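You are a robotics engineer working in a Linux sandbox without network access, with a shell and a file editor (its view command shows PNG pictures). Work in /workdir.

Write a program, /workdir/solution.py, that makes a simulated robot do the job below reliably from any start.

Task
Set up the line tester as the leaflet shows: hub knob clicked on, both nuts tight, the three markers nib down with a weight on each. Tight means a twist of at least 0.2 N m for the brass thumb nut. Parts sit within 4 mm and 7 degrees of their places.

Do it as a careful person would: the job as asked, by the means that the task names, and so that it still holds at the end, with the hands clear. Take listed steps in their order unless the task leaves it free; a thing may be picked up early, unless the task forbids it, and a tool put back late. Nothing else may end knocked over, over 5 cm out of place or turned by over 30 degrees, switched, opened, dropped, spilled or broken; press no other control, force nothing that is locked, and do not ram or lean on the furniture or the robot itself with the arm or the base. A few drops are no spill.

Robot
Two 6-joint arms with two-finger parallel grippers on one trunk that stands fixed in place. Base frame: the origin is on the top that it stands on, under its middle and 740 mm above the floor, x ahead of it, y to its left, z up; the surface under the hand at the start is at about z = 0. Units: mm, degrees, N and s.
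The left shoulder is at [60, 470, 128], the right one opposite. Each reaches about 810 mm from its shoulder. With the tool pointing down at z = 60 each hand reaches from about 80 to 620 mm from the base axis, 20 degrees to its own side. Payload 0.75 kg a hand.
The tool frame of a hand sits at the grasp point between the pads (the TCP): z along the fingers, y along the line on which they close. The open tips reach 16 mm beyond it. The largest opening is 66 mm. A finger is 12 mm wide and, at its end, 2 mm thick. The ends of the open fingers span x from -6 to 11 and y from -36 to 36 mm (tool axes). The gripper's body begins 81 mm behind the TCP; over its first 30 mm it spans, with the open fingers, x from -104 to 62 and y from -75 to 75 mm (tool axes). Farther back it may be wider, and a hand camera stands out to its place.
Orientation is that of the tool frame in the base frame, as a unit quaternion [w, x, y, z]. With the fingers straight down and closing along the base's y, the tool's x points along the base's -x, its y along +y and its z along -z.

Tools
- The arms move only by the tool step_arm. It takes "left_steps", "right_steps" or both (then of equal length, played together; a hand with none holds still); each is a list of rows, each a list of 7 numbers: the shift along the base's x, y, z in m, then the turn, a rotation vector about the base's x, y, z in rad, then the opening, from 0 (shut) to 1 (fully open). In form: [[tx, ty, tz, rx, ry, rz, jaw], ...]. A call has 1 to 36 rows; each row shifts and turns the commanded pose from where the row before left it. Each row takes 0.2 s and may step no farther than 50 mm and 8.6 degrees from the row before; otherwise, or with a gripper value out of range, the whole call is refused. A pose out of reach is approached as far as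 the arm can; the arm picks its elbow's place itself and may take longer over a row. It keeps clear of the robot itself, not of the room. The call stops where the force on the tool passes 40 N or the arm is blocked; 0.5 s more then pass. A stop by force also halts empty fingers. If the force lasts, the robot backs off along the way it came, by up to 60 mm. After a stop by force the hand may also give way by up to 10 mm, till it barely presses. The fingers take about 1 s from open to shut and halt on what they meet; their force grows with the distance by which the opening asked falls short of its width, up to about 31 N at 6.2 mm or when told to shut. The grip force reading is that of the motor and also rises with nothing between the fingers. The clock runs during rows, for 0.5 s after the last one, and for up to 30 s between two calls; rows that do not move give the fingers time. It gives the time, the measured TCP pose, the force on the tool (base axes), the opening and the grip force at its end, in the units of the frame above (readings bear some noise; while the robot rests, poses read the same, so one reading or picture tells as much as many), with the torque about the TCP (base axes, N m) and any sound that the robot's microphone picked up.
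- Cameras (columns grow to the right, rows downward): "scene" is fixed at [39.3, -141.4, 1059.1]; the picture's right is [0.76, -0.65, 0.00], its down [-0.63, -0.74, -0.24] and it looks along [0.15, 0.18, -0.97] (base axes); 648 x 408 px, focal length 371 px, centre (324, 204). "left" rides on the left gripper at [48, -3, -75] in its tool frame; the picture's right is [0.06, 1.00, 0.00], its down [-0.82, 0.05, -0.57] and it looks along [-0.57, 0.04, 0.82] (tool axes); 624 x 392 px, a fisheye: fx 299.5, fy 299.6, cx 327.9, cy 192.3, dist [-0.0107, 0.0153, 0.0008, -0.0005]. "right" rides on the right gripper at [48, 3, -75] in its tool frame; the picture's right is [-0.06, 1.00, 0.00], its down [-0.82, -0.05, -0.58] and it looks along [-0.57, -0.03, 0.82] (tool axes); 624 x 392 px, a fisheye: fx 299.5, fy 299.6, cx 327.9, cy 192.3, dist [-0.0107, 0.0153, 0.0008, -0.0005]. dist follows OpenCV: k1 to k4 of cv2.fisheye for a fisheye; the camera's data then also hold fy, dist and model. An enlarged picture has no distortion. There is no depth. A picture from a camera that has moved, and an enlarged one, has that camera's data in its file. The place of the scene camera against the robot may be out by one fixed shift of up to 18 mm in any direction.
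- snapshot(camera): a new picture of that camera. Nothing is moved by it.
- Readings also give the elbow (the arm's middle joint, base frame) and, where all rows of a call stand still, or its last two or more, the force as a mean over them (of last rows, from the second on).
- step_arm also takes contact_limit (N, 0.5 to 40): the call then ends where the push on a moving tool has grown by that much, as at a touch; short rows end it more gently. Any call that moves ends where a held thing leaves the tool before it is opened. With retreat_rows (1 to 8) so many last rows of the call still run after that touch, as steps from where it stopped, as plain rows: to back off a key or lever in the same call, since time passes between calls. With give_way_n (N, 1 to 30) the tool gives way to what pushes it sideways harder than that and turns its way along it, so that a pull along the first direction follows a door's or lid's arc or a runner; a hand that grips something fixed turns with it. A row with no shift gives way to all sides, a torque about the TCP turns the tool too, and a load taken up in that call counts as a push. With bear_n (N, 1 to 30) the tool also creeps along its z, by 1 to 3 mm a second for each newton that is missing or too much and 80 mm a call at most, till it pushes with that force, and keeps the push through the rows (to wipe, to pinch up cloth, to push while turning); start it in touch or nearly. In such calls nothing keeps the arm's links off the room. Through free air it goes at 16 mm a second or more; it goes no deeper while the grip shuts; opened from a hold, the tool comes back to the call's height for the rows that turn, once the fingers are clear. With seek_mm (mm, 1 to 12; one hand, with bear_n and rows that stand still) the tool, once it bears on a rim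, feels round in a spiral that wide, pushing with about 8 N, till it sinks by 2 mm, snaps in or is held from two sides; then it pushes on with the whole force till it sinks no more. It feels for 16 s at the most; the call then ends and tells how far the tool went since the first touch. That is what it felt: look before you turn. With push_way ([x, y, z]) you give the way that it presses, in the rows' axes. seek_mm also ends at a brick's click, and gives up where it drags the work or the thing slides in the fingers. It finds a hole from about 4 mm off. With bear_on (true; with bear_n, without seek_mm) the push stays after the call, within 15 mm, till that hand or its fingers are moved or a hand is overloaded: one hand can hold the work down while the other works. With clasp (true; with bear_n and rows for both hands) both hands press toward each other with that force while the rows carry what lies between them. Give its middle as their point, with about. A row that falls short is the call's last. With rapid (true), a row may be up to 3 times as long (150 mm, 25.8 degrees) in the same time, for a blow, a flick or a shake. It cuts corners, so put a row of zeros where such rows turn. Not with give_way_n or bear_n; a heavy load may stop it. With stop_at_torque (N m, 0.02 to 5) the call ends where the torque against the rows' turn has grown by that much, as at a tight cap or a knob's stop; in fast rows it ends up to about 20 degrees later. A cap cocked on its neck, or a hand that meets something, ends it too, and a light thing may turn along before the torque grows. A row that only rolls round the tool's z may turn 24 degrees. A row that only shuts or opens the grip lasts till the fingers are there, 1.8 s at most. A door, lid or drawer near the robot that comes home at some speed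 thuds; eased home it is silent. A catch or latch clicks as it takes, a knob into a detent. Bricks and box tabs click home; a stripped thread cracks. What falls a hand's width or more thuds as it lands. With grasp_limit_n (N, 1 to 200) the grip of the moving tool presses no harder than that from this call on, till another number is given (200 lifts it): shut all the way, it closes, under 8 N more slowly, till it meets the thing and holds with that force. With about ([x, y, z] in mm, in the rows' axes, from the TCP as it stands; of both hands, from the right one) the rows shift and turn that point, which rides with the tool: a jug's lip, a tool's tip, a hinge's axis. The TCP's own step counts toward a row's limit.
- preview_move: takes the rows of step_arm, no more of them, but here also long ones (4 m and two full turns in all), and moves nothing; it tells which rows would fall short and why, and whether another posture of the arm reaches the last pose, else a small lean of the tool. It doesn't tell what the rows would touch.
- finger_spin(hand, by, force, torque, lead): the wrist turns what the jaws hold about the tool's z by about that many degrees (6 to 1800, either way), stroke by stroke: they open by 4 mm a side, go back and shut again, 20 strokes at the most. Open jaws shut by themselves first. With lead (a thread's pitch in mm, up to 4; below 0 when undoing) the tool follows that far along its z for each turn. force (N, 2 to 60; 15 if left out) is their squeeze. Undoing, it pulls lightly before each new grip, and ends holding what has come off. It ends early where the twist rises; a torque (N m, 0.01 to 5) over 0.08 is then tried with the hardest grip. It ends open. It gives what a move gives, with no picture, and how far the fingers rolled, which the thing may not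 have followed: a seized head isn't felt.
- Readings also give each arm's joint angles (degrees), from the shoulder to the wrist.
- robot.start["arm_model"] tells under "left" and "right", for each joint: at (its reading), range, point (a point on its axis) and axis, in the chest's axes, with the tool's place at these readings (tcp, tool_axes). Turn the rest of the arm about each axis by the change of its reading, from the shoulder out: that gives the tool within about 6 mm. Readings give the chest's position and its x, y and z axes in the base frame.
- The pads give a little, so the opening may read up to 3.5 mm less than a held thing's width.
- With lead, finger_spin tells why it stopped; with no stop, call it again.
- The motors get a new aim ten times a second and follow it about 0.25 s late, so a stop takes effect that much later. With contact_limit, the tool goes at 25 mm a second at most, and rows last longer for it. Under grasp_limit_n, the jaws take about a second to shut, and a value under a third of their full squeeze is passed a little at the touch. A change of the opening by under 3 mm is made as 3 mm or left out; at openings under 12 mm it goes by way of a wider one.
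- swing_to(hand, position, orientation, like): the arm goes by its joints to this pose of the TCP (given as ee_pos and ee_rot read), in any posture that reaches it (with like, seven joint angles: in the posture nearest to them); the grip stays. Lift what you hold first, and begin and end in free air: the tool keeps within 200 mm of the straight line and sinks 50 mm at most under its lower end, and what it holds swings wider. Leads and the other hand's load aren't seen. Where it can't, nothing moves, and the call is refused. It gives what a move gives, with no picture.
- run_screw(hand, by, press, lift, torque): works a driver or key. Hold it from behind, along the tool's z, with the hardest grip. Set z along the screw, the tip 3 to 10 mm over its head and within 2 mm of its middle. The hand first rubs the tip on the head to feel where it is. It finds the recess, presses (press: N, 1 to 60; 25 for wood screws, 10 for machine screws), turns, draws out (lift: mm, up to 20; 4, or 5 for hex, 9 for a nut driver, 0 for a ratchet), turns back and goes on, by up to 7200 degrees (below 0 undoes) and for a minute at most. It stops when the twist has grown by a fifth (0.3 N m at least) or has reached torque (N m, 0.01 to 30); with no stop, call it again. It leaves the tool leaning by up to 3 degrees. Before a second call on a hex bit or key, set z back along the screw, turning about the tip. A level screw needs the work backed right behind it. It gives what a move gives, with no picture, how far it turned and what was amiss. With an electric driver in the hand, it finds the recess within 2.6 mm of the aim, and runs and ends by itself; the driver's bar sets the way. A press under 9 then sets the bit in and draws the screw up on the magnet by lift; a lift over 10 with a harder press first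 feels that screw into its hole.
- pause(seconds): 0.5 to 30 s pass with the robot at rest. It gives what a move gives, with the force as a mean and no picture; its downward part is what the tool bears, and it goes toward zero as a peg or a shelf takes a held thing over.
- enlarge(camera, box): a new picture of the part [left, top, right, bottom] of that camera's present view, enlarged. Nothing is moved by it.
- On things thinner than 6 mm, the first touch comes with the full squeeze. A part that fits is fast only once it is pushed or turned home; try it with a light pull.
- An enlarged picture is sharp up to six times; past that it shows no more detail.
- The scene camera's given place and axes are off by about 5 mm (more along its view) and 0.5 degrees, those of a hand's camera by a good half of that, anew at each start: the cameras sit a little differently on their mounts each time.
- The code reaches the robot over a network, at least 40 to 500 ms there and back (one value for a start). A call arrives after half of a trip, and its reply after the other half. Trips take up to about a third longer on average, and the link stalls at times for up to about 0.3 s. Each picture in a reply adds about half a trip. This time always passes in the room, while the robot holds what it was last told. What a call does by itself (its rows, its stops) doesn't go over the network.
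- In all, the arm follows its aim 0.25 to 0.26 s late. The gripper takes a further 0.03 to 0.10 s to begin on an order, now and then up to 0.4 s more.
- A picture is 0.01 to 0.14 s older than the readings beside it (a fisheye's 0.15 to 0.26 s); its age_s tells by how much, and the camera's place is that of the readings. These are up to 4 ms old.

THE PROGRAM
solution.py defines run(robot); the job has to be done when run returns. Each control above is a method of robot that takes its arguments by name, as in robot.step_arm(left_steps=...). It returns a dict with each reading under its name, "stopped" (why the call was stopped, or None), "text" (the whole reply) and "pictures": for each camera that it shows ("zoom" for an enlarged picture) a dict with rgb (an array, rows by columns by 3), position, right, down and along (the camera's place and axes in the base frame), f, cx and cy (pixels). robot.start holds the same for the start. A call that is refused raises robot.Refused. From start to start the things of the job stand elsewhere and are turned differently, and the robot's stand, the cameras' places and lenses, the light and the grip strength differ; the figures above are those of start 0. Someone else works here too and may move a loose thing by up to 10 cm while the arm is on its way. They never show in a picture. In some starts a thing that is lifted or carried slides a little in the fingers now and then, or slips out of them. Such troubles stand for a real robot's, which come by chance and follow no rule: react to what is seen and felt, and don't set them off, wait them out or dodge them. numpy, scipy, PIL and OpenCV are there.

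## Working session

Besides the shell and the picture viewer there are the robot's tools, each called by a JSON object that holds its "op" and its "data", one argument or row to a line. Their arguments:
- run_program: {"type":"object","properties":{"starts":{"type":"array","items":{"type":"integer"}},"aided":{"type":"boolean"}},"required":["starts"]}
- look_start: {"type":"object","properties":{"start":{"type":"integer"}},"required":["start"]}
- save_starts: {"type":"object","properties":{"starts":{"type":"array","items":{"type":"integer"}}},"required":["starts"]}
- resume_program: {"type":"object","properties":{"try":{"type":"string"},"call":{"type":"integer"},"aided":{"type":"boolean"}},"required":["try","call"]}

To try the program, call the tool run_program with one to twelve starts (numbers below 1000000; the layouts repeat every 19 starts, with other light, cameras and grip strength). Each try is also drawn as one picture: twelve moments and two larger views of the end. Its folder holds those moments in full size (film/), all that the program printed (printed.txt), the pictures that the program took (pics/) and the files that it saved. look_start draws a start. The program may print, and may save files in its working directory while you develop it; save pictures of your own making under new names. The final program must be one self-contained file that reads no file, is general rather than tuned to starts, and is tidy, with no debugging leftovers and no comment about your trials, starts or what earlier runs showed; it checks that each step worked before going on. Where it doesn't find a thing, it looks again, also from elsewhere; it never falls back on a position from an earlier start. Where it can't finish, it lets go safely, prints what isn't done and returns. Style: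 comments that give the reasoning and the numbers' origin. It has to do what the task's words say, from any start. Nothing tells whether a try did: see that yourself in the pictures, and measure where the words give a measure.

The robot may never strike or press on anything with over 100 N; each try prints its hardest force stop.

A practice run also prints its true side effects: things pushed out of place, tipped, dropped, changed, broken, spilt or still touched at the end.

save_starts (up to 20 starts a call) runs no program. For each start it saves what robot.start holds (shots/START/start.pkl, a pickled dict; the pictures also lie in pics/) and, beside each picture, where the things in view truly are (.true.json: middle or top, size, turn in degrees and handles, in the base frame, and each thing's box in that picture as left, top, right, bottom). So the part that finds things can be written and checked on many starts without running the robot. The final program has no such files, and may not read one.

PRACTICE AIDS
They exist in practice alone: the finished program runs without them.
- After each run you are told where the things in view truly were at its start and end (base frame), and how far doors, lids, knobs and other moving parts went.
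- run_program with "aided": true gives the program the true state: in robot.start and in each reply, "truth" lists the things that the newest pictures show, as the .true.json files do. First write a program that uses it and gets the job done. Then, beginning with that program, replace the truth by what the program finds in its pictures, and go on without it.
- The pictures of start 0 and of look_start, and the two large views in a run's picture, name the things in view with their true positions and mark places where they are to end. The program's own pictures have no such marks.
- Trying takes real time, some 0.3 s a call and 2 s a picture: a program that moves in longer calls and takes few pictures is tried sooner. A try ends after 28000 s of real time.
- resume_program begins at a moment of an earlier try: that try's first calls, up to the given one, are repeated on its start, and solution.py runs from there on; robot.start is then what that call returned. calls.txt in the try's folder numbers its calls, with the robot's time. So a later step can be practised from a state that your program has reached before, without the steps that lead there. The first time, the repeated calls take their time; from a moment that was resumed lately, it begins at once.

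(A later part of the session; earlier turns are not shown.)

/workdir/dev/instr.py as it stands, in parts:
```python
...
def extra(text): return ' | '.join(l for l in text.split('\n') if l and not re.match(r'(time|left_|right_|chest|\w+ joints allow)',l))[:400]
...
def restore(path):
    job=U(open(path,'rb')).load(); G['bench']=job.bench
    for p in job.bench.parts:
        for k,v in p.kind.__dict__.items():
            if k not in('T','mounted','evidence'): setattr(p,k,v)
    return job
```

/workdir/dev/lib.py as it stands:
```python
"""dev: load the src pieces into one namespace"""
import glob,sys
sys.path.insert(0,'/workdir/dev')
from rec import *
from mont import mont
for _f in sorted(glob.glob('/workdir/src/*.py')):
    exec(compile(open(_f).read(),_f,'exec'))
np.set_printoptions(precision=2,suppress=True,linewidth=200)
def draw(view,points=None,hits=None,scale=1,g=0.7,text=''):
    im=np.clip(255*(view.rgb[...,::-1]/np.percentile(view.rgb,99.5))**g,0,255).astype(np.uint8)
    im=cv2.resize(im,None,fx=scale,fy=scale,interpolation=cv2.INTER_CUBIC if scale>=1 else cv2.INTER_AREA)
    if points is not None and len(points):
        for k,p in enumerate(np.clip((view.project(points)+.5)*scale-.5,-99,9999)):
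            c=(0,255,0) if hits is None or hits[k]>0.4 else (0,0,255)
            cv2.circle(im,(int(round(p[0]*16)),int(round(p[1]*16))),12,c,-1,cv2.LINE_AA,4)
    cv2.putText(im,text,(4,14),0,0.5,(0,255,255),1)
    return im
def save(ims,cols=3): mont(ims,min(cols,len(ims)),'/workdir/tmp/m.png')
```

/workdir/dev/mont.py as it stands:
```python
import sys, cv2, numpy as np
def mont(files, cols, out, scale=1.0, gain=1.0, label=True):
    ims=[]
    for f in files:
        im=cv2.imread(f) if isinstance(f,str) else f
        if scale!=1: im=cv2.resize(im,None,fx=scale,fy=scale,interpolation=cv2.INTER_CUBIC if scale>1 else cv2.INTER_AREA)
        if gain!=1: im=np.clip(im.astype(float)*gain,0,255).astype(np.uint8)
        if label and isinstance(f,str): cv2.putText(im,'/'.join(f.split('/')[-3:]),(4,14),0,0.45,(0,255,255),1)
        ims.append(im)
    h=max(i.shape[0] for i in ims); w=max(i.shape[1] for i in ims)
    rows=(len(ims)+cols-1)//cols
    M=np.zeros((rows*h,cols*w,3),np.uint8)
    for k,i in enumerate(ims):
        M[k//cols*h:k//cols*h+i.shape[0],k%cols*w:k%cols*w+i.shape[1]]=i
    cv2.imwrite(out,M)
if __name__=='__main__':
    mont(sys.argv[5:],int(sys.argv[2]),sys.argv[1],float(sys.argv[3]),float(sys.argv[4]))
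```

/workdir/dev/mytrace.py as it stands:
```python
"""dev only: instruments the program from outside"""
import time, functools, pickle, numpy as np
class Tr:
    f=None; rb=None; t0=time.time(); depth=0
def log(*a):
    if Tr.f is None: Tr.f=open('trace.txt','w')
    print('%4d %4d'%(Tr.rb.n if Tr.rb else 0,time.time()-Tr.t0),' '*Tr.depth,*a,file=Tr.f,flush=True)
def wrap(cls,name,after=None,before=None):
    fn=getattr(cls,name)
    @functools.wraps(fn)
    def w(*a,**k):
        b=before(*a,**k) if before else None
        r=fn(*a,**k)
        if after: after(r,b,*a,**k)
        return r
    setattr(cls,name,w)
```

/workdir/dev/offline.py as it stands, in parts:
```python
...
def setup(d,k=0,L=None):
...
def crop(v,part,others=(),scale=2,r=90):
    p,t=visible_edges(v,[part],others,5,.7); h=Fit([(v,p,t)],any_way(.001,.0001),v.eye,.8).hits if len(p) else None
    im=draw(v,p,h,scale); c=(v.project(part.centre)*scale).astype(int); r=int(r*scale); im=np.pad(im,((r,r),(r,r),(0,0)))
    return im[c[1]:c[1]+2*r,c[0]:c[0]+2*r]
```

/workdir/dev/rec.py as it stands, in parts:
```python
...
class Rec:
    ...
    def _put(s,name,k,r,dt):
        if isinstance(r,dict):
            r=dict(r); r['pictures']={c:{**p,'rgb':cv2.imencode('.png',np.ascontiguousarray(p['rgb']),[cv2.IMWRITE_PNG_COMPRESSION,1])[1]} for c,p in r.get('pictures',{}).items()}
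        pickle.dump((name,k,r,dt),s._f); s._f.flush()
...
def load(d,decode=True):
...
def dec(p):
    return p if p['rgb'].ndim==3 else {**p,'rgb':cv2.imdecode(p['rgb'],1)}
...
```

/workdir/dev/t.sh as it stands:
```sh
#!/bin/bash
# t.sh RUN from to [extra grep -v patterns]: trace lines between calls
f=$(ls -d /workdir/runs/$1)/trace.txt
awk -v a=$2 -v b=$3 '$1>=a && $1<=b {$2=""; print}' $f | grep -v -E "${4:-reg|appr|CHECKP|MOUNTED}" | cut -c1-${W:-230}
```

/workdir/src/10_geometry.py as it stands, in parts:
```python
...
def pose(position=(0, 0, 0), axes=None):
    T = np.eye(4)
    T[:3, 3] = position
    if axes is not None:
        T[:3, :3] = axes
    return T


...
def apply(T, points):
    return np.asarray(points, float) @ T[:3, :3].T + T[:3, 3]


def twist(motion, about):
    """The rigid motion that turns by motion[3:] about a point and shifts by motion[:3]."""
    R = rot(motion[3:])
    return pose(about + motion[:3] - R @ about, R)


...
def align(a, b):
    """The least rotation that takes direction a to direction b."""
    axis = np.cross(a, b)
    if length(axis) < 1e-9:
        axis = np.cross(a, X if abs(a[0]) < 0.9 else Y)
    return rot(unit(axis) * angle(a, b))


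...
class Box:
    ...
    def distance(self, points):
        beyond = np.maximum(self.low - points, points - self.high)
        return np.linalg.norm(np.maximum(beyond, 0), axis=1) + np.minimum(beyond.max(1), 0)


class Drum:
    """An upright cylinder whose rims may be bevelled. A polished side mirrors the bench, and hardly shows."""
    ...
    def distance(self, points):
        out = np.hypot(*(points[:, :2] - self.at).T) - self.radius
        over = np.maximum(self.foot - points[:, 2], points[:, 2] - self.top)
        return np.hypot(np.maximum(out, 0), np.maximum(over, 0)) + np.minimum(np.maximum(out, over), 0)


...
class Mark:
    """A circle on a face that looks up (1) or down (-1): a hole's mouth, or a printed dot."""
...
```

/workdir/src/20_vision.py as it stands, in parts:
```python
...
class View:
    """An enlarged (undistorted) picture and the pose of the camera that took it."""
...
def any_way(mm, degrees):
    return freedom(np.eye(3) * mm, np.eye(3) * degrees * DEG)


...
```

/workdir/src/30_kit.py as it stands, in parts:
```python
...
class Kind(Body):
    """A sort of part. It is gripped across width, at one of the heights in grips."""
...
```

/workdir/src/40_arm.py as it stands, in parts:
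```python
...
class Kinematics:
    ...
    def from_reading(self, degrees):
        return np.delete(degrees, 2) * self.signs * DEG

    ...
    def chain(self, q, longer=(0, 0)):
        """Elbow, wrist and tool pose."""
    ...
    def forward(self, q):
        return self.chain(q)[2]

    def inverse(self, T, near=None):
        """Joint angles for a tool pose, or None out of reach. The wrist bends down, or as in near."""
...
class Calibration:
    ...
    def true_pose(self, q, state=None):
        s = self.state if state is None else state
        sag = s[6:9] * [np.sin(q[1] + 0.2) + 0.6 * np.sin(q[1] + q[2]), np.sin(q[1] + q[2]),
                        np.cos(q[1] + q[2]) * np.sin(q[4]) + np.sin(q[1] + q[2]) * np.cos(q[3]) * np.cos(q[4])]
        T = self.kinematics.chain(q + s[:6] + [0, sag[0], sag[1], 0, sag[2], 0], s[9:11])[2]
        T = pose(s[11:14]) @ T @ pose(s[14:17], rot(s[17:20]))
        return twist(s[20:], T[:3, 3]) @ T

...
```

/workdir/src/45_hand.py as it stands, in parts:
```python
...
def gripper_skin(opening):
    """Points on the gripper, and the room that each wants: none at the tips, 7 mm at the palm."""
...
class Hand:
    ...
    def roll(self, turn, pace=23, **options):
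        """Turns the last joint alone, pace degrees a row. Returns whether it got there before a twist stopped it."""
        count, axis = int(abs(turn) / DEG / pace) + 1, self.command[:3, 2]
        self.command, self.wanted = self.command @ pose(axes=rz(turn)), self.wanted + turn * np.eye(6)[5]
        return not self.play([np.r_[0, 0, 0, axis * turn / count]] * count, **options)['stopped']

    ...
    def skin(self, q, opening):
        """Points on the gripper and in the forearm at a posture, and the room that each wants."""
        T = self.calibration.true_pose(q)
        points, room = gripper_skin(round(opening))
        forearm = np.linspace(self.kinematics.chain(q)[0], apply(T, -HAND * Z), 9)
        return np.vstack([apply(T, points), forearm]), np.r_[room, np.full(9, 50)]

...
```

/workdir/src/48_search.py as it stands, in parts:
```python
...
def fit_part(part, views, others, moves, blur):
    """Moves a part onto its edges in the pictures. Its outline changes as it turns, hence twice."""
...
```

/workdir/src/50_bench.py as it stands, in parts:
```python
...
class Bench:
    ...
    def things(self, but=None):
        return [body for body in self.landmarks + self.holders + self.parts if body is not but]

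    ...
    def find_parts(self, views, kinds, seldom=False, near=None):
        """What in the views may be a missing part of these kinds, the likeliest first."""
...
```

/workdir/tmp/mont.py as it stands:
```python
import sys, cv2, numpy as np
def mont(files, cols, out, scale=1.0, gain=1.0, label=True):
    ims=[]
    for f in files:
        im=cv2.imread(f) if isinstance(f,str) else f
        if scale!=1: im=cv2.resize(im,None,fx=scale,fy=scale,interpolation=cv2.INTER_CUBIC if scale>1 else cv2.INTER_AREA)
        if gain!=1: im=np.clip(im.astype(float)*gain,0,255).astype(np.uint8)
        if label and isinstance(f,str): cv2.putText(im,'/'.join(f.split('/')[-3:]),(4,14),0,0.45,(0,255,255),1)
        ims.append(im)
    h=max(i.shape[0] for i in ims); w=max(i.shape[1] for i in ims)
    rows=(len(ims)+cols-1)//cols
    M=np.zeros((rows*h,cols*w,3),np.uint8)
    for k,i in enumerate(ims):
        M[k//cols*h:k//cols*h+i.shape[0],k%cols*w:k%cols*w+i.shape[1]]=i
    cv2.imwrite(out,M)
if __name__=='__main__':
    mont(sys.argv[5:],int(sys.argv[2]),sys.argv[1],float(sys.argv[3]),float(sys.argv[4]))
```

```bash
cd /workdir && cat dev/calls.py; cat > tmp/n.py <<'E'
import sys; sys.path.insert(0,'/workdir/dev')
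from rec import *
import numpy as np, re
from scipy.spatial.transform import Rotation
for d in ('015_start0','015_start2','015_start6','015_start13','015_start9'):
    L=[e for e in load('/workdir/runs/'+d,False) if e[0]!='note']
    k=[i for i,e in enumerate(L) if isinstance(e[2],dict) and 'torque grew' in e[2].get('text','')][0]
    side='right' if 'right_steps' in L[k][1] else 'left'
    s=''
    for e in L[k-5:k+24]:
        r=e[2]
        if e[0]!='step_arm': continue
        st=np.array(e[1][side+'_steps'])
        if abs(st[:,5].sum())<1e-3 or st[-1,6]>0: continue
        A=Rotation.from_quat(np.roll(r[side+'_ee_rot'],-1)).as_matrix()
        s+=' %.1f:%.2f/%.1f'%(r[side+'_joint angles'][6],-np.dot(r[side+'_ft_torque'],A[:,2]),r[side+'_grip_width'])
    print(d,side,'F',L[k][2][side+'_grip_force'],s)
    if d=='015_start9':
        for e in L[388:392]:
            if isinstance(e[2],dict) and e[2].get('truth'): print([t for t in e[2]['truth'] if 'nut' in t['name']], [t['name'] for t in e[2]['truth']])
E
python tmp/n.py
```

```text
"""calls.py RUN side call... : brief replies"""
import sys; sys.path.insert(0,'/workdir/dev')
from instr import *
d=glob.glob('/workdir/runs/'+sys.argv[1])[0]; calls=[e for e in load(d,False) if e[0]!='note']; s=sys.argv[2]
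for a in sys.argv[3:]:
  for c in (range(int(a.split('-')[0]),int(a.split('-')[-1])+1)):
    n,k,r,dt=calls[c]
    print(c,n,{a:b for a,b in k.items() if 'steps' not in a and a not in('hand','like','position','orientation','box')},r['time'],f(r[s+'_ee_pos']),'q',f(np.delete(r[s+'_joint angles'],2)),'w',r[s+'_grip_width'],'F',f(r[s+'_wrist_force']),r[s+'_ft_torque'],extra(r['text'])[:200] if n!='enlarge' else '')
015_start0 right F 30.9  164.1:0.01/24.1 -113.0:-0.28/23.2 -162.9:0.11/23.2 -160.2:0.22/23.2 -158.8:0.22/22.9 -157.5:0.30/22.9 -156.6:0.37/22.9 -154.5:0.25/22.6 -153.3:0.29/22.6 -149.5:-0.04/18.8 -148.9:0.34/18.8 -147.5:0.33/18.6 -145.9:0.38/18.3 -144.4:0.32/18.0 -143.2:0.42/17.7
015_start2 right F 30.2  -130.9:-0.19/23.4 -164.4:0.33/24.2 -162.9:0.36/24.4 -161.1:0.30/24.5 -159.7:0.30/24.5 -157.8:0.24/24.7 -156.8:0.30/24.7 -154.9:0.29/24.8 -151.9:0.09/24.5 -149.4:0.10/24.2 -146.6:0.14/24.1 -145.0:0.19/24.0 -143.7:0.23/24.0 -142.6:0.26/24.0 -141.0:0.21/24.0 -139.5:0.26/24.0 -136.7:-0.05/23.6 -134.5:0.15/23.4
015_start6 right F 26.4  164.2:0.07/24.3 -139.1:-0.15/24.3 -162.8:0.07/24.1 -160.7:0.23/24.1 -158.8:0.13/23.8 -157.4:0.16/23.7 -156.3:0.18/23.6 -154.8:0.23/23.6 -153.3:0.24/23.6 -151.8:0.21/23.4 -150.5:0.34/23.4 -149.0:0.31/23.2 -147.1:0.27/23.1 -146.1:0.27/23.1 -144.6:0.30/22.9 -141.1:-0.02/22.1 -138.3:0.02/21.4 -135.8:0.07/21.1 -132.4:0.09/20.6 -131.7:0.32/20.7
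015_start13 right F 32.8  164.4:0.05/24.6 154.4:-0.11/24.2 -163.7:0.15/24.6 -162.3:0.15/24.2 -160.6:0.13/24.2 -159.6:0.20/24.2 -157.8:0.18/24.2 -157.2:0.30/23.8 -155.4:0.26/23.8 -154.5:0.33/23.8 -152.9:0.33/23.8 -151.2:0.33/23.8 -148.4:0.09/23.4 -146.1:0.19/23.4 -143.9:0.14/23.0 -142.2:0.04/22.6 -138.6:-0.02/21.8 -136.7:0.09/21.8 -133.2:0.05/21.1Traceback (most recent call last):
  File "/workdir/tmp/n.py", line 13, in <module>
    st=np.array(e[1][side+'_steps'])
                ~~~~^^^^^^^^^^^^^^^
KeyError: 'right_steps'
```

```bash
cd /workdir && W=420 dev/t.sh 015_start0 360 490 "CHECKP|MOUNTED|appr|reg|found"; W=330 dev/t.sh 015_start3 636 780 "CHECKP|MOUNTED|appr|reg|PARTS"
```

```text
360  jaw 36 35.7 0.2
361  glide [-0.7 -1.2 -5.1 -0.4 0.3 0.2] F [-0.5 -0.2 -5.4]
362  measure 0.81/113 moved [-13.9 -3.3 -5.4] nut rig[-7.6 -116.4 95.6] t1.0
362  TROUBLE the nut does not sit in its place
362  RECOVER
363  glide [-0.2 -0.8 -4.3 -0.4 0.1 0.2] F [0.0 0.5 -5.5]
365  confirm False 0 nut rig[0.0 -114.0 99.0] t0.0
445  inspect weig [-207,372,12] t90 e31
453  inspect bush [-91,-294,23] t0 e12
461  inspect nut [-5,-115,99] t0 e9
468  inspect weig [-97,391,12] t89 e7
476  PARTS bush [-55,-185,23] t0 e87; bush [-115,-236,23] t0 e70; mark [-91,335,81] t1 e48; mark [-90,216,82] t1 e47; weig [-156,314,19] t0 e38; nut [-155,260,17] t0 e35; mark [-90,274,79] t1 e23; weig [-205,371,12] t91 e63; bush [-93,-291,23] t1 e125; nut [-5,-116,97] t0 e19; weig [-98,389,12] t90 e45 | missing []
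476  STEP 8 nut
476  leg nut cost 8.8 right alpha 0 tool tilt 0 seat
479  measure 0.73/120 moved [-0.2 0.2 -0.9] nut rig[-5.6 -115.6 96.4] t0.4
482  glide [0.4 -0.8 -0.0 0.2 -0.1 0.0] F [0.2 0.6 4.0]
483  jaw 0 24.6 31.1
484  glide [-7.0 0.9 -21.3 -1.5 1.8 -0.1] F [3.0 6.1 -21.6]
485  hold 0.71/119 w 24.9 moved [-0.3 0.1 1.2] [1.7 -2.1 0.0] nut rig[-12.8 -115.2 113.7] t2.2
488  hold 0.66/138 w 25.5 moved [-0.7 -0.0 1.5] [1.9 0.7 0.0] nut rig[21.5 -107.3 124.7] t3.8
489  TEXT step_arm stops so far: 1, the hardest at 40 N | stopped in row 6 (right hand): the force on the tool passed its limit at 40 N (the readings are from after the stop); the commanded pose is now the measured one
489  TROUBLE the right arm stopped: stopped in row 6 (right hand): the force on the tool passed its limit at 40 N (the readings are from after the stop); the commanded pose is now the measured one
489  RECOVER
490  TEXT swing_to stops so far: 1, the hardest at 40 N
636  glide [-3.1 1.2 -2.2 -0.2 0.6 -0.3] F [0.5 0.0 -6.2]
716  found 4
716  found 40
716  inspect weig [-152,403,12] t91 e39
724  found 2 weig [-153,403,12] t91 e45; weig [-153,404,12] t91 e-6
724  inspect slee [-129,-412,10] t90 e36
733  found 3 slee [-128,-413,10] t91 e13; slee [-128,-413,10] t89 e11; slee [-129,-412,11] t88 e9
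733  inspect slee [151,300,10] t90 e7
742  found 8 slee [151,297,10] t90 e-3; slee [151,297,10] t90 e-3; slee [151,263,10] t89 e-4; slee [151,290,10] t89 e-4
742  found 12
742  inspect mark [-88,334,82] t3 e0
749  found 3 mark [-88,334,82] t3 e55; slee [-72,303,25] t77 e-3; slee [-76,364,38] t0 e-7
749  found 14
749  inspect slee [151,283,10] t90 e3
757  found 2 slee [151,292,10] t90 e-1; slee [151,292,10] t90 e-2
757  inspect slee [151,345,10] t90 e2
764  inspect slee [146,199,16] t80 e-5
771  inspect slee [150,253,10] t90 e-6
779  found 4 slee [151,274,10] t91 e-1; slee [151,274,10] t89 e-2; slee [151,268,10] t91 e-5; slee [151,268,10] t89 e-5
779  STEP 6 sleeve
779  TROUBLE no sleeve is to be seen
779  cpu 217.894112532
```

```bash
cd /workdir && cat > dev/truths.py <<'E'
"""truths.py RUNGLOB word : changes of a thing's true place over a run"""
import sys,glob; sys.path.insert(0,'/workdir/dev')
from rec import *
for d in sorted(glob.glob('/workdir/runs/'+sys.argv[1])):
    L=[e for e in load(d,False) if e[0]!='note']; last=None; s=''
    for i,e in enumerate(L):
        if isinstance(e[2],dict) and e[2].get('pictures'):
            t=[t for t in e[2].get('truth') or [] if sys.argv[2] in t['name']]
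            if t:
                if last is None and len(sys.argv)>3: print(t[0])
                v=str([(x['centre'],x.get('turn',x.get('yaw')),x.get('tilt')) for x in t]).replace(' ','')
                if v!=last: s+=' %d:%s'%(i,v)
                last=v
    print(d.split('/')[-1],s[:900])
E
python dev/truths.py '015_start0' 'base' 1; python dev/truths.py '015_start[1-9]*' 'base'
```

```text
015_start0 
015_start13 
015_start2 
015_start3 
015_start6 
015_start9 
```

```bash
cd /workdir && cat > tmp/n.py <<'E'
import sys; sys.path.insert(0,'/workdir/dev')
from rec import *
L=[e for e in load('/workdir/runs/015_start0',False) if e[0]!='note']
seen={}
for i,e in enumerate(L):
    if isinstance(e[2],dict) and e[2].get('pictures'):
        for t in e[2].get('truth') or []: seen.setdefault(t['name'],t)
for n,t in seen.items(): print({k:v for k,v in t.items() if k!='box'})
E
python tmp/n.py | cut -c1-200
```

```text
{'name': 'bearing ring', 'centre': [334.0, -381.0, 13.0], 'size': [32.0, 32.0, 8.0], 'yaw': -11.0, 'tilt': 0, 'foot_top_z': [9.0, 17.0]}
{'name': 'black turntable', 'centre': [401.0, 240.0, 24.0], 'size': [170.0, 170.0, 30.0], 'yaw': -90.0, 'tilt': 0, 'foot_top_z': [9.0, 39.0]}
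{'name': 'round test card', 'centre': [409.0, -300.0, 40.0], 'size': [160.0, 160.0, 2.0], 'yaw': -90.0, 'tilt': 0, 'foot_top_z': [39.0, 41.0]}
{'name': 'spacer sleeve', 'centre': [273.0, 135.0, 38.0], 'size': [20.0, 20.0, 58.0], 'yaw': 64.0, 'tilt': 0, 'foot_top_z': [9.0, 67.0]}
{'name': 'yellow bridge', 'centre': [209.0, -30.0, 25.0], 'size': [260.0, 40.0, 12.0], 'yaw': -90.0, 'tilt': 0, 'foot_top_z': [19.0, 31.0]}
{'name': 'guide bush', 'centre': [265.0, -323.0, 23.0], 'size': [30.0, 30.0, 28.0], 'yaw': 3.0, 'tilt': 0, 'foot_top_z': [9.0, 37.0]}
{'name': 'black sample marker', 'centre': [268.0, 245.0, 82.0], 'size': [16.0, 16.0, 138.0], 'yaw': -90.0, 'tilt': 179, 'foot_top_z': [13.0, 151.0]}
{'name': 'steel weight', 'centre': [203.0, 284.0, 20.0], 'size': [25.0, 25.0, 22.0], 'yaw': -105.0, 'tilt': 0, 'foot_top_z': [9.0, 31.0]}
{'name': 'blue sample marker', 'centre': [268.0, 186.0, 82.0], 'size': [16.0, 16.0, 138.0], 'yaw': -90.0, 'tilt': 179, 'foot_top_z': [13.0, 151.0]}
{'name': 'red sample marker', 'centre': [268.0, 305.0, 82.0], 'size': [16.0, 16.0, 138.0], 'yaw': -90.0, 'tilt': 179, 'foot_top_z': [13.0, 151.0]}
{'name': 'red hub knob', 'centre': [224.0, -372.0, 21.0], 'size': [28.0, 28.0, 24.0], 'yaw': -117.0, 'tilt': 0, 'foot_top_z': [9.0, 33.0]}
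```

```bash
cd /workdir && python dev/truths.py '015_start*' 'turntable' | cut -c1-700 | sed -E 's/^(\S+) ([^ ]+ ){3}/\1 /'; python dev/calls.py 015_start0 right 338-360 | cut -c1-150
```

```text
015_start0  0:[([401.0,240.0,24.0],-90.0,0)] 140:[([398.0,241.0,56.0],-90.0,1)] 143:[([356.0,-32.0,75.0],90.0,1)] 154:[([359.0,-30.0,44.0],91.0,0)] 220:[([359.0,-29.0,44.0],91.0,0)] 362:[([356.0,-32.0,44.0],89.0,0)] 485:[([352.0,-36.0,53.0],88.0,4)] 487:[([370.0,-32.0,59.0],96.0,7)] 492:[([360.0,-34.0,44.0],92.0,0)] 499:[([357.0,-34.0,44.0],91.0,0)] 645:[([358.0,-34.0,44.0],91.0,0)]
015_start13  0:[([398.0,265.0,24.0],-173.0,0)] 117:[([396.0,267.0,54.0],-173.0,1)] 120:[([362.0,-29.0,74.0],-53.0,0)] 130:[([359.0,-30.0,44.0],-53.0,0)] 195:[([359.0,-29.0,44.0],-52.0,0)] 239:[([359.0,-30.0,44.0],-52.0,0)] 344:[([353.0,-33.0,44.0],-55.0,0)] 451:[([350.0,-36.0,55.0],-56.0,5)] 453:[([364.0,-31.0,59.0],-49.0,7)] 475:[([360.0,-35.0,44.0],-52.0,0)] 626:[([361.0,-35.0,44.0],-52.0,0)]
015_start2  0:[([401.0,240.0,24.0],-90.0,0)] 192:[([399.0,241.0,55.0],-90.0,1)] 195:[([357.0,-30.0,76.0],30.0,0)] 209:[([359.0,-30.0,44.0],34.0,0)] 278:[([359.0,-29.0,44.0],34.0,0)] 642:[([354.0,-31.0,44.0],32.0,0)] 955:[([350.0,-35.0,53.0],30.0,4)] 957:[([370.0,-30.0,55.0],40.0,5)]
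015_start3  0:[([401.0,240.0,24.0],-90.0,0)] 310:[([399.0,242.0,53.0],-90.0,1)] 313:[([359.0,-30.0,69.0],32.0,0)] 325:[([359.0,-30.0,44.0],33.0,0)] 498:[([359.0,-29.0,44.0],33.0,0)]
015_start6  0:[([397.0,398.0,24.0],81.0,0)] 128:[([394.0,399.0,56.0],81.0,0)] 131:[([359.0,71.0,76.0],36.0,0)] 142:[([359.0,70.0,44.0],37.0,0)] 206:[([359.0,70.0,44.0],38.0,0)] 356:[([358.0,69.0,44.0],37.0,0)] 481:[([357.0,68.0,44.0],37.0,0)] 574:[([353.0,66.0,59.0],35.0,7)] 576:[([367.0,72.0,57.0],41.0,6)]
015_start9  0:[([401.0,340.0,24.0],-90.0,0)] 135:[([399.0,342.0,56.0],-90.0,1)] 138:[([358.0,69.0,74.0],-135.0,0)] 146:[([359.0,70.0,44.0],-135.0,0)] 232:[([359.0,70.0,44.0],-136.0,0)] 390:[([359.0,69.0,44.0],-136.0,0)]
338 step_arm {} 817.0 [359.6 -145.4 109.3] q [48.5 19.5 86.4 -2.8 74.9 -164.5] w 36.2 F [-1.8 -1.3 -2.4] [0.05, 0.0, -0.01] 
339 step_arm {} 818.4 [358.8 -144.6 109.0] q [48.6 19.5 86.4 -2.7 74.9 -164.7] w 24.4 F [-2.7 -2.5 -0.3] [0.3, -0.07, -0.02] 
340 step_arm {'stop_at_torque': 0.2} 820.1 [363.8 -147.6 108.9] q [48.0 19.5 86.4 -2.9 74.6 -113.0] w 23.2 F [4.3 3.5 0.1] [-0.38, 0.16, -0.3] stopped
341 step_arm {} 821.6 [360.5 -146.4 109.0] q [48.4 19.5 86.4 -2.9 75.0 -115.0] w 36.0 F [-0.8 -1.9 -1.1] [0.23, -0.14, -0.01] 
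342 swing_to {} 822.6 [363.3 -146.9 109.2] q [48.1 19.5 86.4 -2.9 74.6 -113.3] w 36.0 F [3.0 3.7 0.5] [-0.19, 0.19, 0.01] 
343 step_arm {} 824.0 [363.6 -147.1 109.2] q [48.0 19.5 86.4 -2.9 74.5 -164.7] w 36.0 F [1.5 1.4 0.3] [0.0, -0.07, -0.02] 
344 step_arm {} 826.7 [362.4 -143.2 111.4] q [48.5 19.7 85.7 -2.9 75.0 -164.3] w 36.0 F [0.9 2.0 3.1] [-0.31, 0.12, -0.03] 
345 step_arm {} 827.6 [362.4 -143.3 111.1] q [48.5 19.7 85.7 -2.9 75.0 -164.7] w 36.0 F [3.7 4.7 2.3] [-0.21, 0.19, -0.05] 
346 step_arm {} 829.0 [361.8 -142.7 111.0] q [48.6 19.7 85.7 -2.9 74.9 -164.6] w 23.5 F [4.4 4.5 5.6] [-0.04, 0.15, -0.06] 
347 step_arm {} 830.0 [362.2 -142.6 111.1] q [48.6 19.7 85.7 -2.9 74.8 -162.9] w 23.2 F [3.2 2.8 3.5] [-0.12, 0.29, 0.1] 
348 step_arm {} 830.9 [362.6 -142.4 110.9] q [48.5 19.7 85.7 -3.0 74.7 -160.2] w 23.2 F [6.1 6.2 5.2] [-0.13, 0.3, 0.2] 
349 step_arm {} 831.8 [362.8 -142.3 110.9] q [48.5 19.7 85.7 -3.0 74.6 -158.8] w 22.9 F [5.8 6.7 4.2] [-0.15, 0.29, 0.2] 
350 step_arm {} 832.8 [363.1 -142.3 110.9] q [48.5 19.7 85.7 -3.1 74.6 -157.5] w 22.9 F [7.0 5.8 5.8] [-0.16, 0.31, 0.28] 
351 step_arm {} 833.7 [363.4 -142.3 111.1] q [48.5 19.7 85.7 -3.0 74.6 -156.6] w 22.9 F [5.5 4.3 3.8] [-0.29, 0.16, 0.35] 
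352 step_arm {} 834.7 [363.9 -142.4 111.2] q [48.4 19.7 85.7 -3.0 74.5 -154.5] w 22.6 F [5.0 4.4 3.0] [-0.09, 0.22, 0.24] 
353 step_arm {} 835.6 [364.1 -142.3 111.0] q [48.4 19.7 85.7 -3.1 74.4 -153.3] w 22.6 F [4.6 3.5 2.8] [-0.12, 0.22, 0.28] 
354 step_arm {} 836.6 [366.4 -142.2 111.5] q [48.3 19.7 85.7 -3.2 74.0 -149.5] w 18.8 F [6.0 5.5 -0.2] [0.22, 0.0, -0.03] 
355 step_arm {} 837.6 [366.5 -142.3 111.5] q [48.3 19.7 85.7 -3.2 74.0 -148.9] w 18.8 F [7.9 5.5 0.3] [-0.08, -0.02, 0.34] 
356 step_arm {} 838.6 [366.7 -142.5 111.5] q [48.3 19.7 85.7 -3.2 74.0 -147.5] w 18.6 F [7.3 5.0 -0.1] [-0.03, -0.02, 0.33] 
357 step_arm {} 839.5 [366.8 -142.9 111.5] q [48.2 19.7 85.7 -3.2 74.0 -145.9] w 18.3 F [6.2 4.0 0.6] [0.19, -0.19, 0.39] 
358 step_arm {} 840.5 [367.0 -143.1 111.5] q [48.2 19.7 85.7 -3.2 74.0 -144.4] w 18.0 F [5.9 3.3 -0.7] [0.07, -0.09, 0.33] 
359 step_arm {} 841.4 [367.2 -143.3 111.5] q [48.1 19.7 85.7 -3.2 74.0 -143.2] w 17.7 F [5.8 3.4 -0.2] [0.18, -0.17, 0.43] 
360 step_arm {} 842.7 [363.2 -143.0 111.4] q [48.4 19.7 85.7 -2.9 74.7 -140.7] w 35.7 F [2.0 2.2 1.4] [0.17, -0.08, -0.01] 
```

```bash
cd /workdir && export OMP_NUM_THREADS=1 OPENBLAS_NUM_THREADS=1; cat > tmp/n.py <<'E'
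import sys; sys.path.insert(0,'/workdir/dev')
from offline import *
d='/workdir/runs/015_start3'; L=load(d,False)
S=[e[2] for e in L if e[0]=='note' and e[1]=='survey']
k=[i for i,s in enumerate(S) if s[1] and 725<=s[1][0][0]<=733][0]
B,views,truth=setup(d,k,L)
found=B.find_parts(views,SMALL,True,B.near)
print([(p.name,int(p.evidence)) for p in found],len(views))
save([crop(v,found[0],B.things(),1,200) for v in views])
E
python tmp/n.py; python dev/truths.py 015_start3 'red sample'; grep -h -A1 " inspect" runs/01[2-5]*/trace.txt | grep found | sed -E 's/.*found [0-9]+ //' | awk -F';' '{print $1}' | awk '{print $1, $3, $4}' | sort | awk '{a[$1]=a[$1] " " $2 $3} END{for(k in a) print k, a[k]}'
```

```text
[('sleeve', 13), ('sleeve', 11), ('sleeve', 9)] 3
015_start3  0:[([268.0,305.0,82.0],-90.0,179)] 453:[([271.0,304.0,82.0],-95.0,177)]
     
slee  t89e28 t90e-1 t90e-1 t90e-3 t90e-3 t90e-4 t90e2 t90e2 t90e21 t90e25 t90e26 t90e48 t90e55 t90e58 t90e61 t91e-1 t91e13 t91e16 t91e18 t92e22
nut  t0e13 t0e15 t0e19 t0e31 t1e20
ring  t23e93 t23e93 t25e84 t30e89
bush  t1e125
weig  t87e29 t90e-2 t90e1 t90e37 t90e42 t90e42 t90e43 t90e45 t90e45 t90e47 t90e48 t90e49 t90e51 t91e28 t91e38 t91e39 t91e45 t91e46 t91e47 t91e55 t91e58 t91e61 t91e63
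knob  t90e92
mark  t0e33 t1e40 t1e47 t1e50 t1e57 t3e54 t3e55 t4e47
```

View /workdir/tmp/m.png

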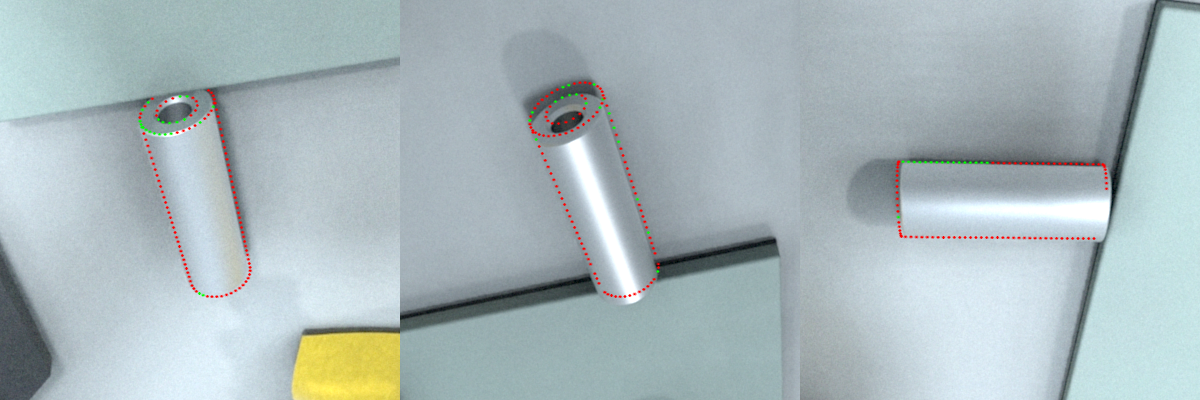

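```bash
cd /workdir && export OMP_NUM_THREADS=1 OPENBLAS_NUM_THREADS=1; cat > tmp/n.py <<'E'
import sys; sys.path.insert(0,'/workdir/dev')
from offline import *
d='/workdir/runs/015_start3'; L=load(d,False)
C=[e for e in L if e[0]!='note']
print([i for i,e in enumerate(C) if 380<i<460 and isinstance(e[2],dict) and e[2].get('pictures') and any('red sample' in t['name'] for t in e[2].get('truth') or [])])
import mytrace as tr
tr.Tr.rb=None
job=instr.restore(d+'/ck_5.pkl'); B=job.bench; h=B.hands[0]
for c in (522,523,635):
    q=h.kinematics.from_reading(C[c][2]['right_joint angles']); print(c,q/DEG, instr.extra(C[c][2]['text']))
    p,room=gripper_skin(30); P=apply(h.kinematics.forward(q),p)-h.kinematics.shoulder*[1,1,0]
    r=np.hypot(P[:,0],P[:,1]); k=np.argsort(r)[:3]; print(np.c_[r[k],P[k,2],p[k]])
    el,wr,T=h.kinematics.chain(q); print('wrist',wr-h.kinematics.shoulder*[1,1,0],'tcp',T[:3,3]-h.kinematics.shoulder*[1,1,0], T[:3,:3].T)
E
python tmp/n.py; W=150 dev/t.sh 015_start3 436 462 "PARTS"; python dev/truths.py '01[45]*' 'sample' | awk '{print $1, NF}' | tr '\n' ' '; for c in red blue black; do python dev/truths.py '01[45]*' "$c sample" | awk 'NF>2'; done
```

```text
[381, 382, 384, 385, 386, 387, 389, 390, 391, 392, 394, 395, 396, 397, 401, 402, 403, 404, 406, 407, 408, 409, 411, 412, 413, 414, 416, 417, 418, 419, 421, 422, 423, 424, 427, 428, 429, 430, 432, 433, 434, 435, 437, 438, 439, 440, 441, 443, 446, 449, 453, 456, 458]
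522 [-24.9 -10.5 148.   26.8  63.   39. ] 
[[ 103.36  118.38   20.    -75.    -80.  ]
 [ 106.29  130.59   20.    -75.    -94.  ]
 [ 109.57  142.8    20.    -75.   -108.  ]]
wrist [187.36 -86.97 212.65] tcp [170.48   9.31  38.5 ] [[-0.14  0.86  0.49]
 [ 0.99  0.16 -0.  ]
 [-0.08  0.48 -0.87]]
523 [-24.9  -8.8 148.6  27.3  61.   37.9] right hand out of reach, approached as far as the arm can: row 3 (row 3: the arm would meet the robot's body; short by 7.0 mm and 0.0 degrees)
[[ 103.27  110.31   20.    -75.    -80.  ]
 [ 106.21  122.51   20.    -75.    -94.  ]
 [ 109.51  134.72   20.    -75.   -108.  ]]
wrist [187.39 -86.98 204.44] tcp [170.27   9.28  30.31] [[-0.14  0.86  0.49]
 [ 0.99  0.16 -0.01]
 [-0.09  0.48 -0.87]]
635 [-26.   -9.1 148.7  27.7  60.9  38.4] right hand out of reach, approached as far as the arm can: row 2 (row 2: the arm would meet the robot's body; short by 6.0 mm and 0.0 degrees)
[[ 103.21  110.92   20.    -75.    -80.  ]
 [ 105.96  123.12   20.    -75.    -94.  ]
 [ 109.07  135.33   20.    -75.   -108.  ]]
wrist [184.96 -90.21 205.18] tcp [171.35   6.67  31.09] [[-0.11  0.86  0.49]
 [ 0.99  0.13 -0.  ]
 [-0.07  0.49 -0.87]]
437  reg 0.78/232 [0.3 -0.7 -14.3] [-0.4 -0.1 -0.0]
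441  found 3
441  found 39
441  inspect slee [-129,-412,10] t90 e39
449  found 3 slee [-128,-414,10] t91 e16; slee [-128,-414,10] t89 e16; slee [-129,-412,12] t86 e1
449  inspect weig [-152,404,12] t91 e25
458  found 2 weig [-152,403,12] t90 e48; weig [-152,403,12] t91 e-6
458  inspect mark [-91,336,81] t1 e0
014_start0 3 014_start1 3 014_start13 2 014_start2 3 014_start3 2 014_start4 2 015_start0 2 015_start13 5 015_start2 3 015_start3 5 015_start6 2 015_start9 4 015_start3  0:[([268.0,305.0,82.0],-90.0,179)] 453:[([271.0,304.0,82.0],-95.0,177)]
014_start0  0:[([268.0,186.0,82.0],-90.0,179)] 172:[([268.0,185.0,82.0],-90.0,179)]
014_start2  0:[([268.0,185.0,82.0],-90.0,179)] 211:[([268.0,186.0,82.0],-90.0,179)]
015_start13  0:[([268.0,185.0,82.0],-90.0,179)] 195:[([268.0,186.0,82.0],-90.0,179)] 344:[([268.0,185.0,82.0],-90.0,179)] 453:[([268.0,186.0,82.0],-90.0,179)]
015_start2  0:[([268.0,185.0,82.0],-90.0,179)] 278:[([268.0,186.0,82.0],-90.0,179)]
015_start3  0:[([268.0,185.0,82.0],-90.0,179)] 144:[([268.0,186.0,82.0],-90.0,179)]
015_start9  0:[([268.0,286.0,82.0],-90.0,179)] 232:[([268.0,285.0,82.0],-90.0,179)] 427:[([268.0,286.0,82.0],-90.0,179)]
014_start1  0:[([268.0,245.0,82.0],-90.0,179)] 286:[([268.0,246.0,82.0],-90.0,179)]
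014_start2  0:[([268.0,245.0,82.0],-90.0,179)] 211:[([268.0,246.0,82.0],-90.0,179)]
015_start3  0:[([268.0,245.0,82.0],-90.0,179)] 498:[([268.0,246.0,82.0],-90.0,179)]
```

```bash
cd /workdir && export OMP_NUM_THREADS=1 OPENBLAS_NUM_THREADS=1; python dev/calls.py 015_start3 left 450-452 | cut -c1-170; cat > tmp/n.py <<'E'
import sys; sys.path.insert(0,'/workdir/dev')
from offline import *
d='/workdir/runs/015_start3'; L=load(d,False)
C=[e for e in L if e[0]!='note']
import mytrace as tr
tr.Tr.rb=None
job=instr.restore(d+'/ck_3.pkl'); B=job.bench; h=B.hands[1]
m=[p for p in B.parts if p.name=='red marker'][0]
for c in range(450,453):
    n,k,r,dt=C[c]
    if 'left_steps' not in k: continue
    st=np.array(k['left_steps']); q=h.kinematics.from_reading(r['left_joint angles']); T=h.kinematics.forward(q)
    out=[]
    for row in st[::-1]:
        q=h.kinematics.inverse(T,q); pts,room=h.skin(q,66); dd=m.distance(pts); j=dd.argmin(); TT=h.calibration.true_pose(q)
        out.append('%d%s'%(dd[j],np.round(apply(inv(TT)@m.T,[0,0,138])).astype(int).tolist()))
        T=pose(T[:3,3]-row[:3]*1000,rot(-row[3:6])@T[:3,:3])
    print(c,' '.join(out[::-1][::2]).replace(', ',','))
E
python tmp/n.py
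```

```text
450 step_arm {} 1118.0 [333.3 469.8 312.1] q [-0.1 -18.0 92.7 0.3 99.7 -0.3] w 65.9 F [-5.3 -0.8 -5.5] [0.07, 0.03, 0.01] 
451 step_arm {} 1126.1 [180.6 326.4 120.7] q [66.3 -17.2 132.5 -15.3 83.0 138.7] w 65.9 F [1.0 -1.0 3.6] [0.26, 0.16, 0.07] 
452 step_arm {} 1127.8 [179.1 326.5 119.5] q [66.7 -17.2 132.8 -15.4 82.8 139.5] w 65.9 F [0.0 -2.2 4.1] [0.21, 0.14, 0.08] 
451 198[86,-169,149] 193[87,-165,144] 185[90,-156,139] 172[92,-142,131] 157[93,-125,121] 138[92,-107,108] 117[87,-88,94] 94[78,-70,78] 71[66,-55,62] 47[51,-45,46] 25[35,-40,31] 6[20,-40,18] -1[7,-44,6] 0[-4,-51,-3] 4[-11,-59,-10] 12[-16,-68,-16] 17[-19,-75,-19] 22[-20,-81,-21]
452 24[-20,-83,-23] 24[-20,-84,-23] 24[-20,-84,-23]
```

```bash
cd /workdir && export OMP_NUM_THREADS=1 OPENBLAS_NUM_THREADS=1; cat dev/fits.py; python dev/fits.py 015_start9 4 0.55 404 409 412 419
```

```text
"""fits.py RUNDIR cols scale call... : pictures (with logged fits) -> tmp/m.png"""
import sys; sys.path.insert(0,'/workdir/dev')
from lib import *
import os; os.system('rm -f /workdir/tmp/m.png'); d=sys.argv[1]; d=d if '/' in d else glob.glob('/workdir/runs/'+d+'*')[0]
L=load(d,False); calls=[e for e in L if e[0]!='note']; fits={e[2][0]:e[2] for e in L if e[0]=='note' and e[1]=='fit'}; ims=[]
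for c in map(int,sys.argv[4:]):
    while not calls[c][2]['pictures']: c-=1
    v=View(dec(list(calls[c][2]['pictures'].values())[0])); p=h=None
    if c in fits and len(fits[c][2]):
        _,v.T,p,t,tag=fits[c]; h=Fit([(v,p,t)],any_way(.001,.0001),v.eye,.8).hits
    ims.append(draw(v,p,h,scale=float(sys.argv[3]),text=str(c)))
save(ims,int(sys.argv[2]))
```

View /workdir/tmp/m.png

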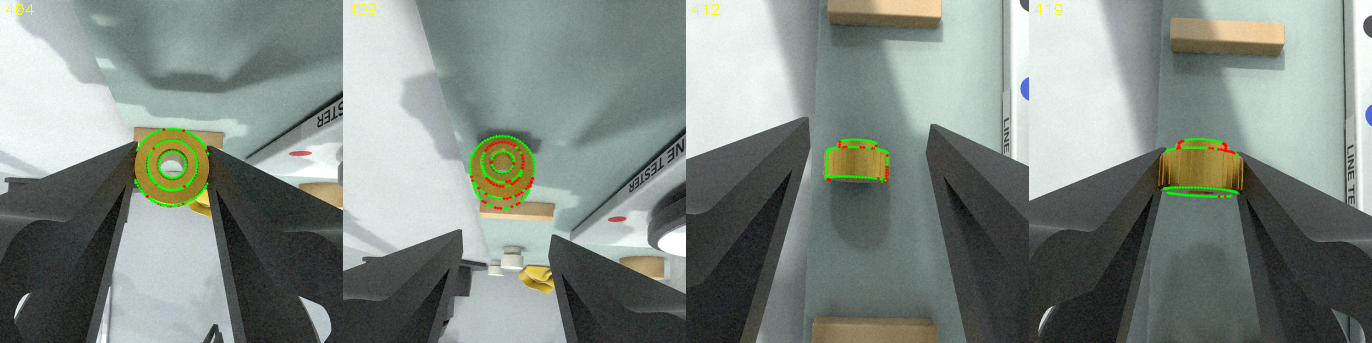

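```bash
cd /workdir && export OMP_NUM_THREADS=1 OPENBLAS_NUM_THREADS=1; cat dev/crop.py; python dev/crop.py 015_start9 0.33 2 412 419 427
```

```text
"""crop.py RUN frac scale call... : centre crops -> tmp/m.png"""
import sys; sys.path.insert(0,'/workdir/dev')
from lib import *
d=glob.glob('/workdir/runs/'+sys.argv[1])[0]; calls=[e for e in load(d,False) if e[0]!='note']; ims=[]
for c in map(int,sys.argv[4:]):
    while not calls[c][2]['pictures']: c-=1
    v=View(dec(list(calls[c][2]['pictures'].values())[0])); h,w=v.rgb.shape[:2]; a=int(h*(1-float(sys.argv[2]))/2); b=int(w*(1-float(sys.argv[2]))/2); v.rgb=v.rgb[a:h-a,b:w-b]
    ims.append(draw(v,scale=float(sys.argv[3]),text=str(c)))
save(ims,4 if len(ims)!=6 else 3)
```

View /workdir/tmp/m.png

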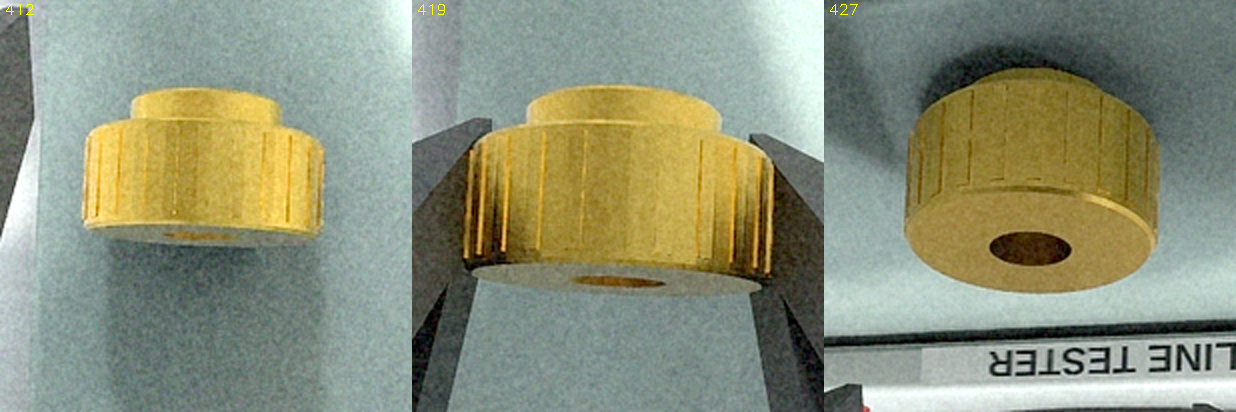

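```bash
cd /workdir && export OMP_NUM_THREADS=1 OPENBLAS_NUM_THREADS=1; cat > dev/dims.py <<'E'
"""fit a kind's dimensions over logged close-ups"""
import sys; sys.path.insert(0,'/workdir/dev')
from lib import *
def kabsch(kind,view,p):
    """recover the logged pose from the logged edge points"""
    from scipy.optimize import least_squares
    best=None
    for ax in (Z,-Z,X,-X,Y,-Y):
        T0=pose(p.mean(0),align(Z,ax))@pose(-kind.middle)
        r=least_squares(lambda m: kind.at(twist(m*[1,1,1,.05,.05,.05],p.mean(0))@T0).distance(p),np.zeros(6),loss='soft_l1',f_scale=.3)
        if best is None or r.cost<best[0]: best=(r.cost,twist(r.x*[1,1,1,.05,.05,.05],p.mean(0))@T0)
    return best[1]
def cases(kind,run,cs):
    L=load('/workdir/runs/'+run,False); calls=[e for e in L if e[0]!='note']; fits={e[2][0]:e[2] for e in L if e[0]=='note' and e[1]=='fit'}; out=[]
    for c in cs:
        v=View(dec(calls[c][2]['pictures']['zoom'])); v.T=fits[c][1]; out.append([v,fits[c][5] if len(fits[c])>5 else kabsch(kind,v,fits[c][2])])
    return out
def score(make,x,cs,keep=False):
    k=Kind('x','grey',make(*x),1,(),()); s=[]
    for c in cs:
        p=k.at(c[1]); fit=fit_part(p,[c[0]],[],any_way(4,4),3); s.append(fit.share)
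        if keep: c[1]=p.T
    return np.array(s)
def tune(make,x,cs,steps=(.5,.25)):
    x=np.array(x,float); score(make,x,cs,True); best=score(make,x,cs,True); print(x,best)
    for st in steps:
      for rep in range(2):
        for i in range(len(x)):
            for d in (st,-st):
                y=x.copy(); y[i]+=d; s=score(make,y,cs)
                if s.mean()>best.mean()+.002: x=y; best=score(make,x,cs,True); break
      print(x,best)
    return x
E
cat > tmp/n.py <<'E'
from dims import *
cs=cases(NUT,'015_start9',[390,394,401,404,409,412,419,422,427])+cases(NUT,'015_start0',[362,479])
tune(lambda r,b,h,rb,bev,hole:[Drum(r,b,h,(bev,bev)),Drum(rb,0,b),Mark(hole,h),Mark(hole,0,-1)],[13,4,15,8,.75,4.3],cs)
E
PYTHONPATH=dev python tmp/n.py
```

```text
Traceback (most recent call last):
  File "/workdir/tmp/n.py", line 1, in <module>
    from dims import *
  File "/workdir/dev/dims.py", line 3, in <module>
    from lib import *
  File "/workdir/dev/lib.py", line 4, in <module>
    from rec import *
  File "/workdir/dev/rec.py", line 2, in <module>
    import pickle, time, cv2, numpy as np
ModuleNotFoundError: No module named 'cv2'
```

```bash
cd /workdir && export OMP_NUM_THREADS=1 OPENBLAS_NUM_THREADS=1; echo $PYTHONPATH; cat > dev/py <<'E'
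#!/bin/bash
export OMP_NUM_THREADS=1 OPENBLAS_NUM_THREADS=1 PYTHONPATH=/workdir/dev:$PYTHONPATH
cd /workdir; exec python "$@"
E
chmod +x dev/py; dev/py tmp/n.py
```

```text
[13.    4.   15.    8.    0.75  4.3 ] [0.8  0.79 0.84 0.75 0.67 0.59 0.5  0.65 0.79 0.79 0.69]
[13.    4.   15.5   8.    0.25  4.3 ] [0.86 0.89 0.84 0.79 0.66 0.66 0.71 0.82 0.73 0.81 0.74]
[12.75  4.   15.25  8.25  0.    4.3 ] [0.9  0.89 0.93 0.84 0.67 0.66 0.76 0.85 0.8  0.85 0.78]
```

```bash
cd /workdir && cat > tmp/n.py <<'E'
import json,glob
seen=set()
for f in glob.glob('/workdir/shots/*/**/*.true.json',recursive=True):
    j=json.load(open(f)); j=j if isinstance(j,list) else j.get('things',j)
    for t in j:
        if isinstance(t,dict) and 'nut' in t.get('name',''): seen.add(str({k:v for k,v in t.items() if k!='box'}))
print(list(seen)[:4])
from dims import *
cs=cases(NUT,'015_start9',[390,394,401,404,409,412,419,422,427])+cases(NUT,'015_start0',[362,479])
tune(lambda r,b,rb,bev,hole:[Drum(r,b,15,(0,bev)),Drum(rb,0,b),Mark(hole,15),Mark(hole,0,-1)],[12.6,4,8,.5,4.2],cs,(.3,.15))
tune(lambda r,b,rb,hole:[Drum(r,b,15),Drum(rb,0,b),Mark(hole,15),Mark(hole,0,-1)],[12.6,4,8,4.2],cs,(.3,.15))
E
dev/py tmp/n.py
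```

```text
[]
[12.6  4.   8.   0.5  4.2] [0.87 0.9  0.95 0.84 0.67 0.64 0.6  0.66 0.67 0.82 0.7 ]
[12.6  3.7  8.  -0.1  4.2] [0.89 0.92 0.95 0.82 0.66 0.68 0.64 0.69 0.75 0.82 0.76]
[12.6   3.85  8.   -0.1   4.2 ] [0.89 0.89 0.95 0.83 0.67 0.68 0.63 0.71 0.79 0.82 0.76]
[12.6  4.   8.   4.2] [0.88 0.91 0.95 0.83 0.68 0.67 0.58 0.65 0.79 0.82 0.79]
[12.6  3.7  8.   4.2] [0.9  0.9  0.95 0.78 0.66 0.67 0.63 0.74 0.76 0.83 0.78]
[12.45  3.55  8.    4.2 ] [0.9  0.89 0.93 0.82 0.67 0.69 0.73 0.72 0.73 0.83 0.76]
```

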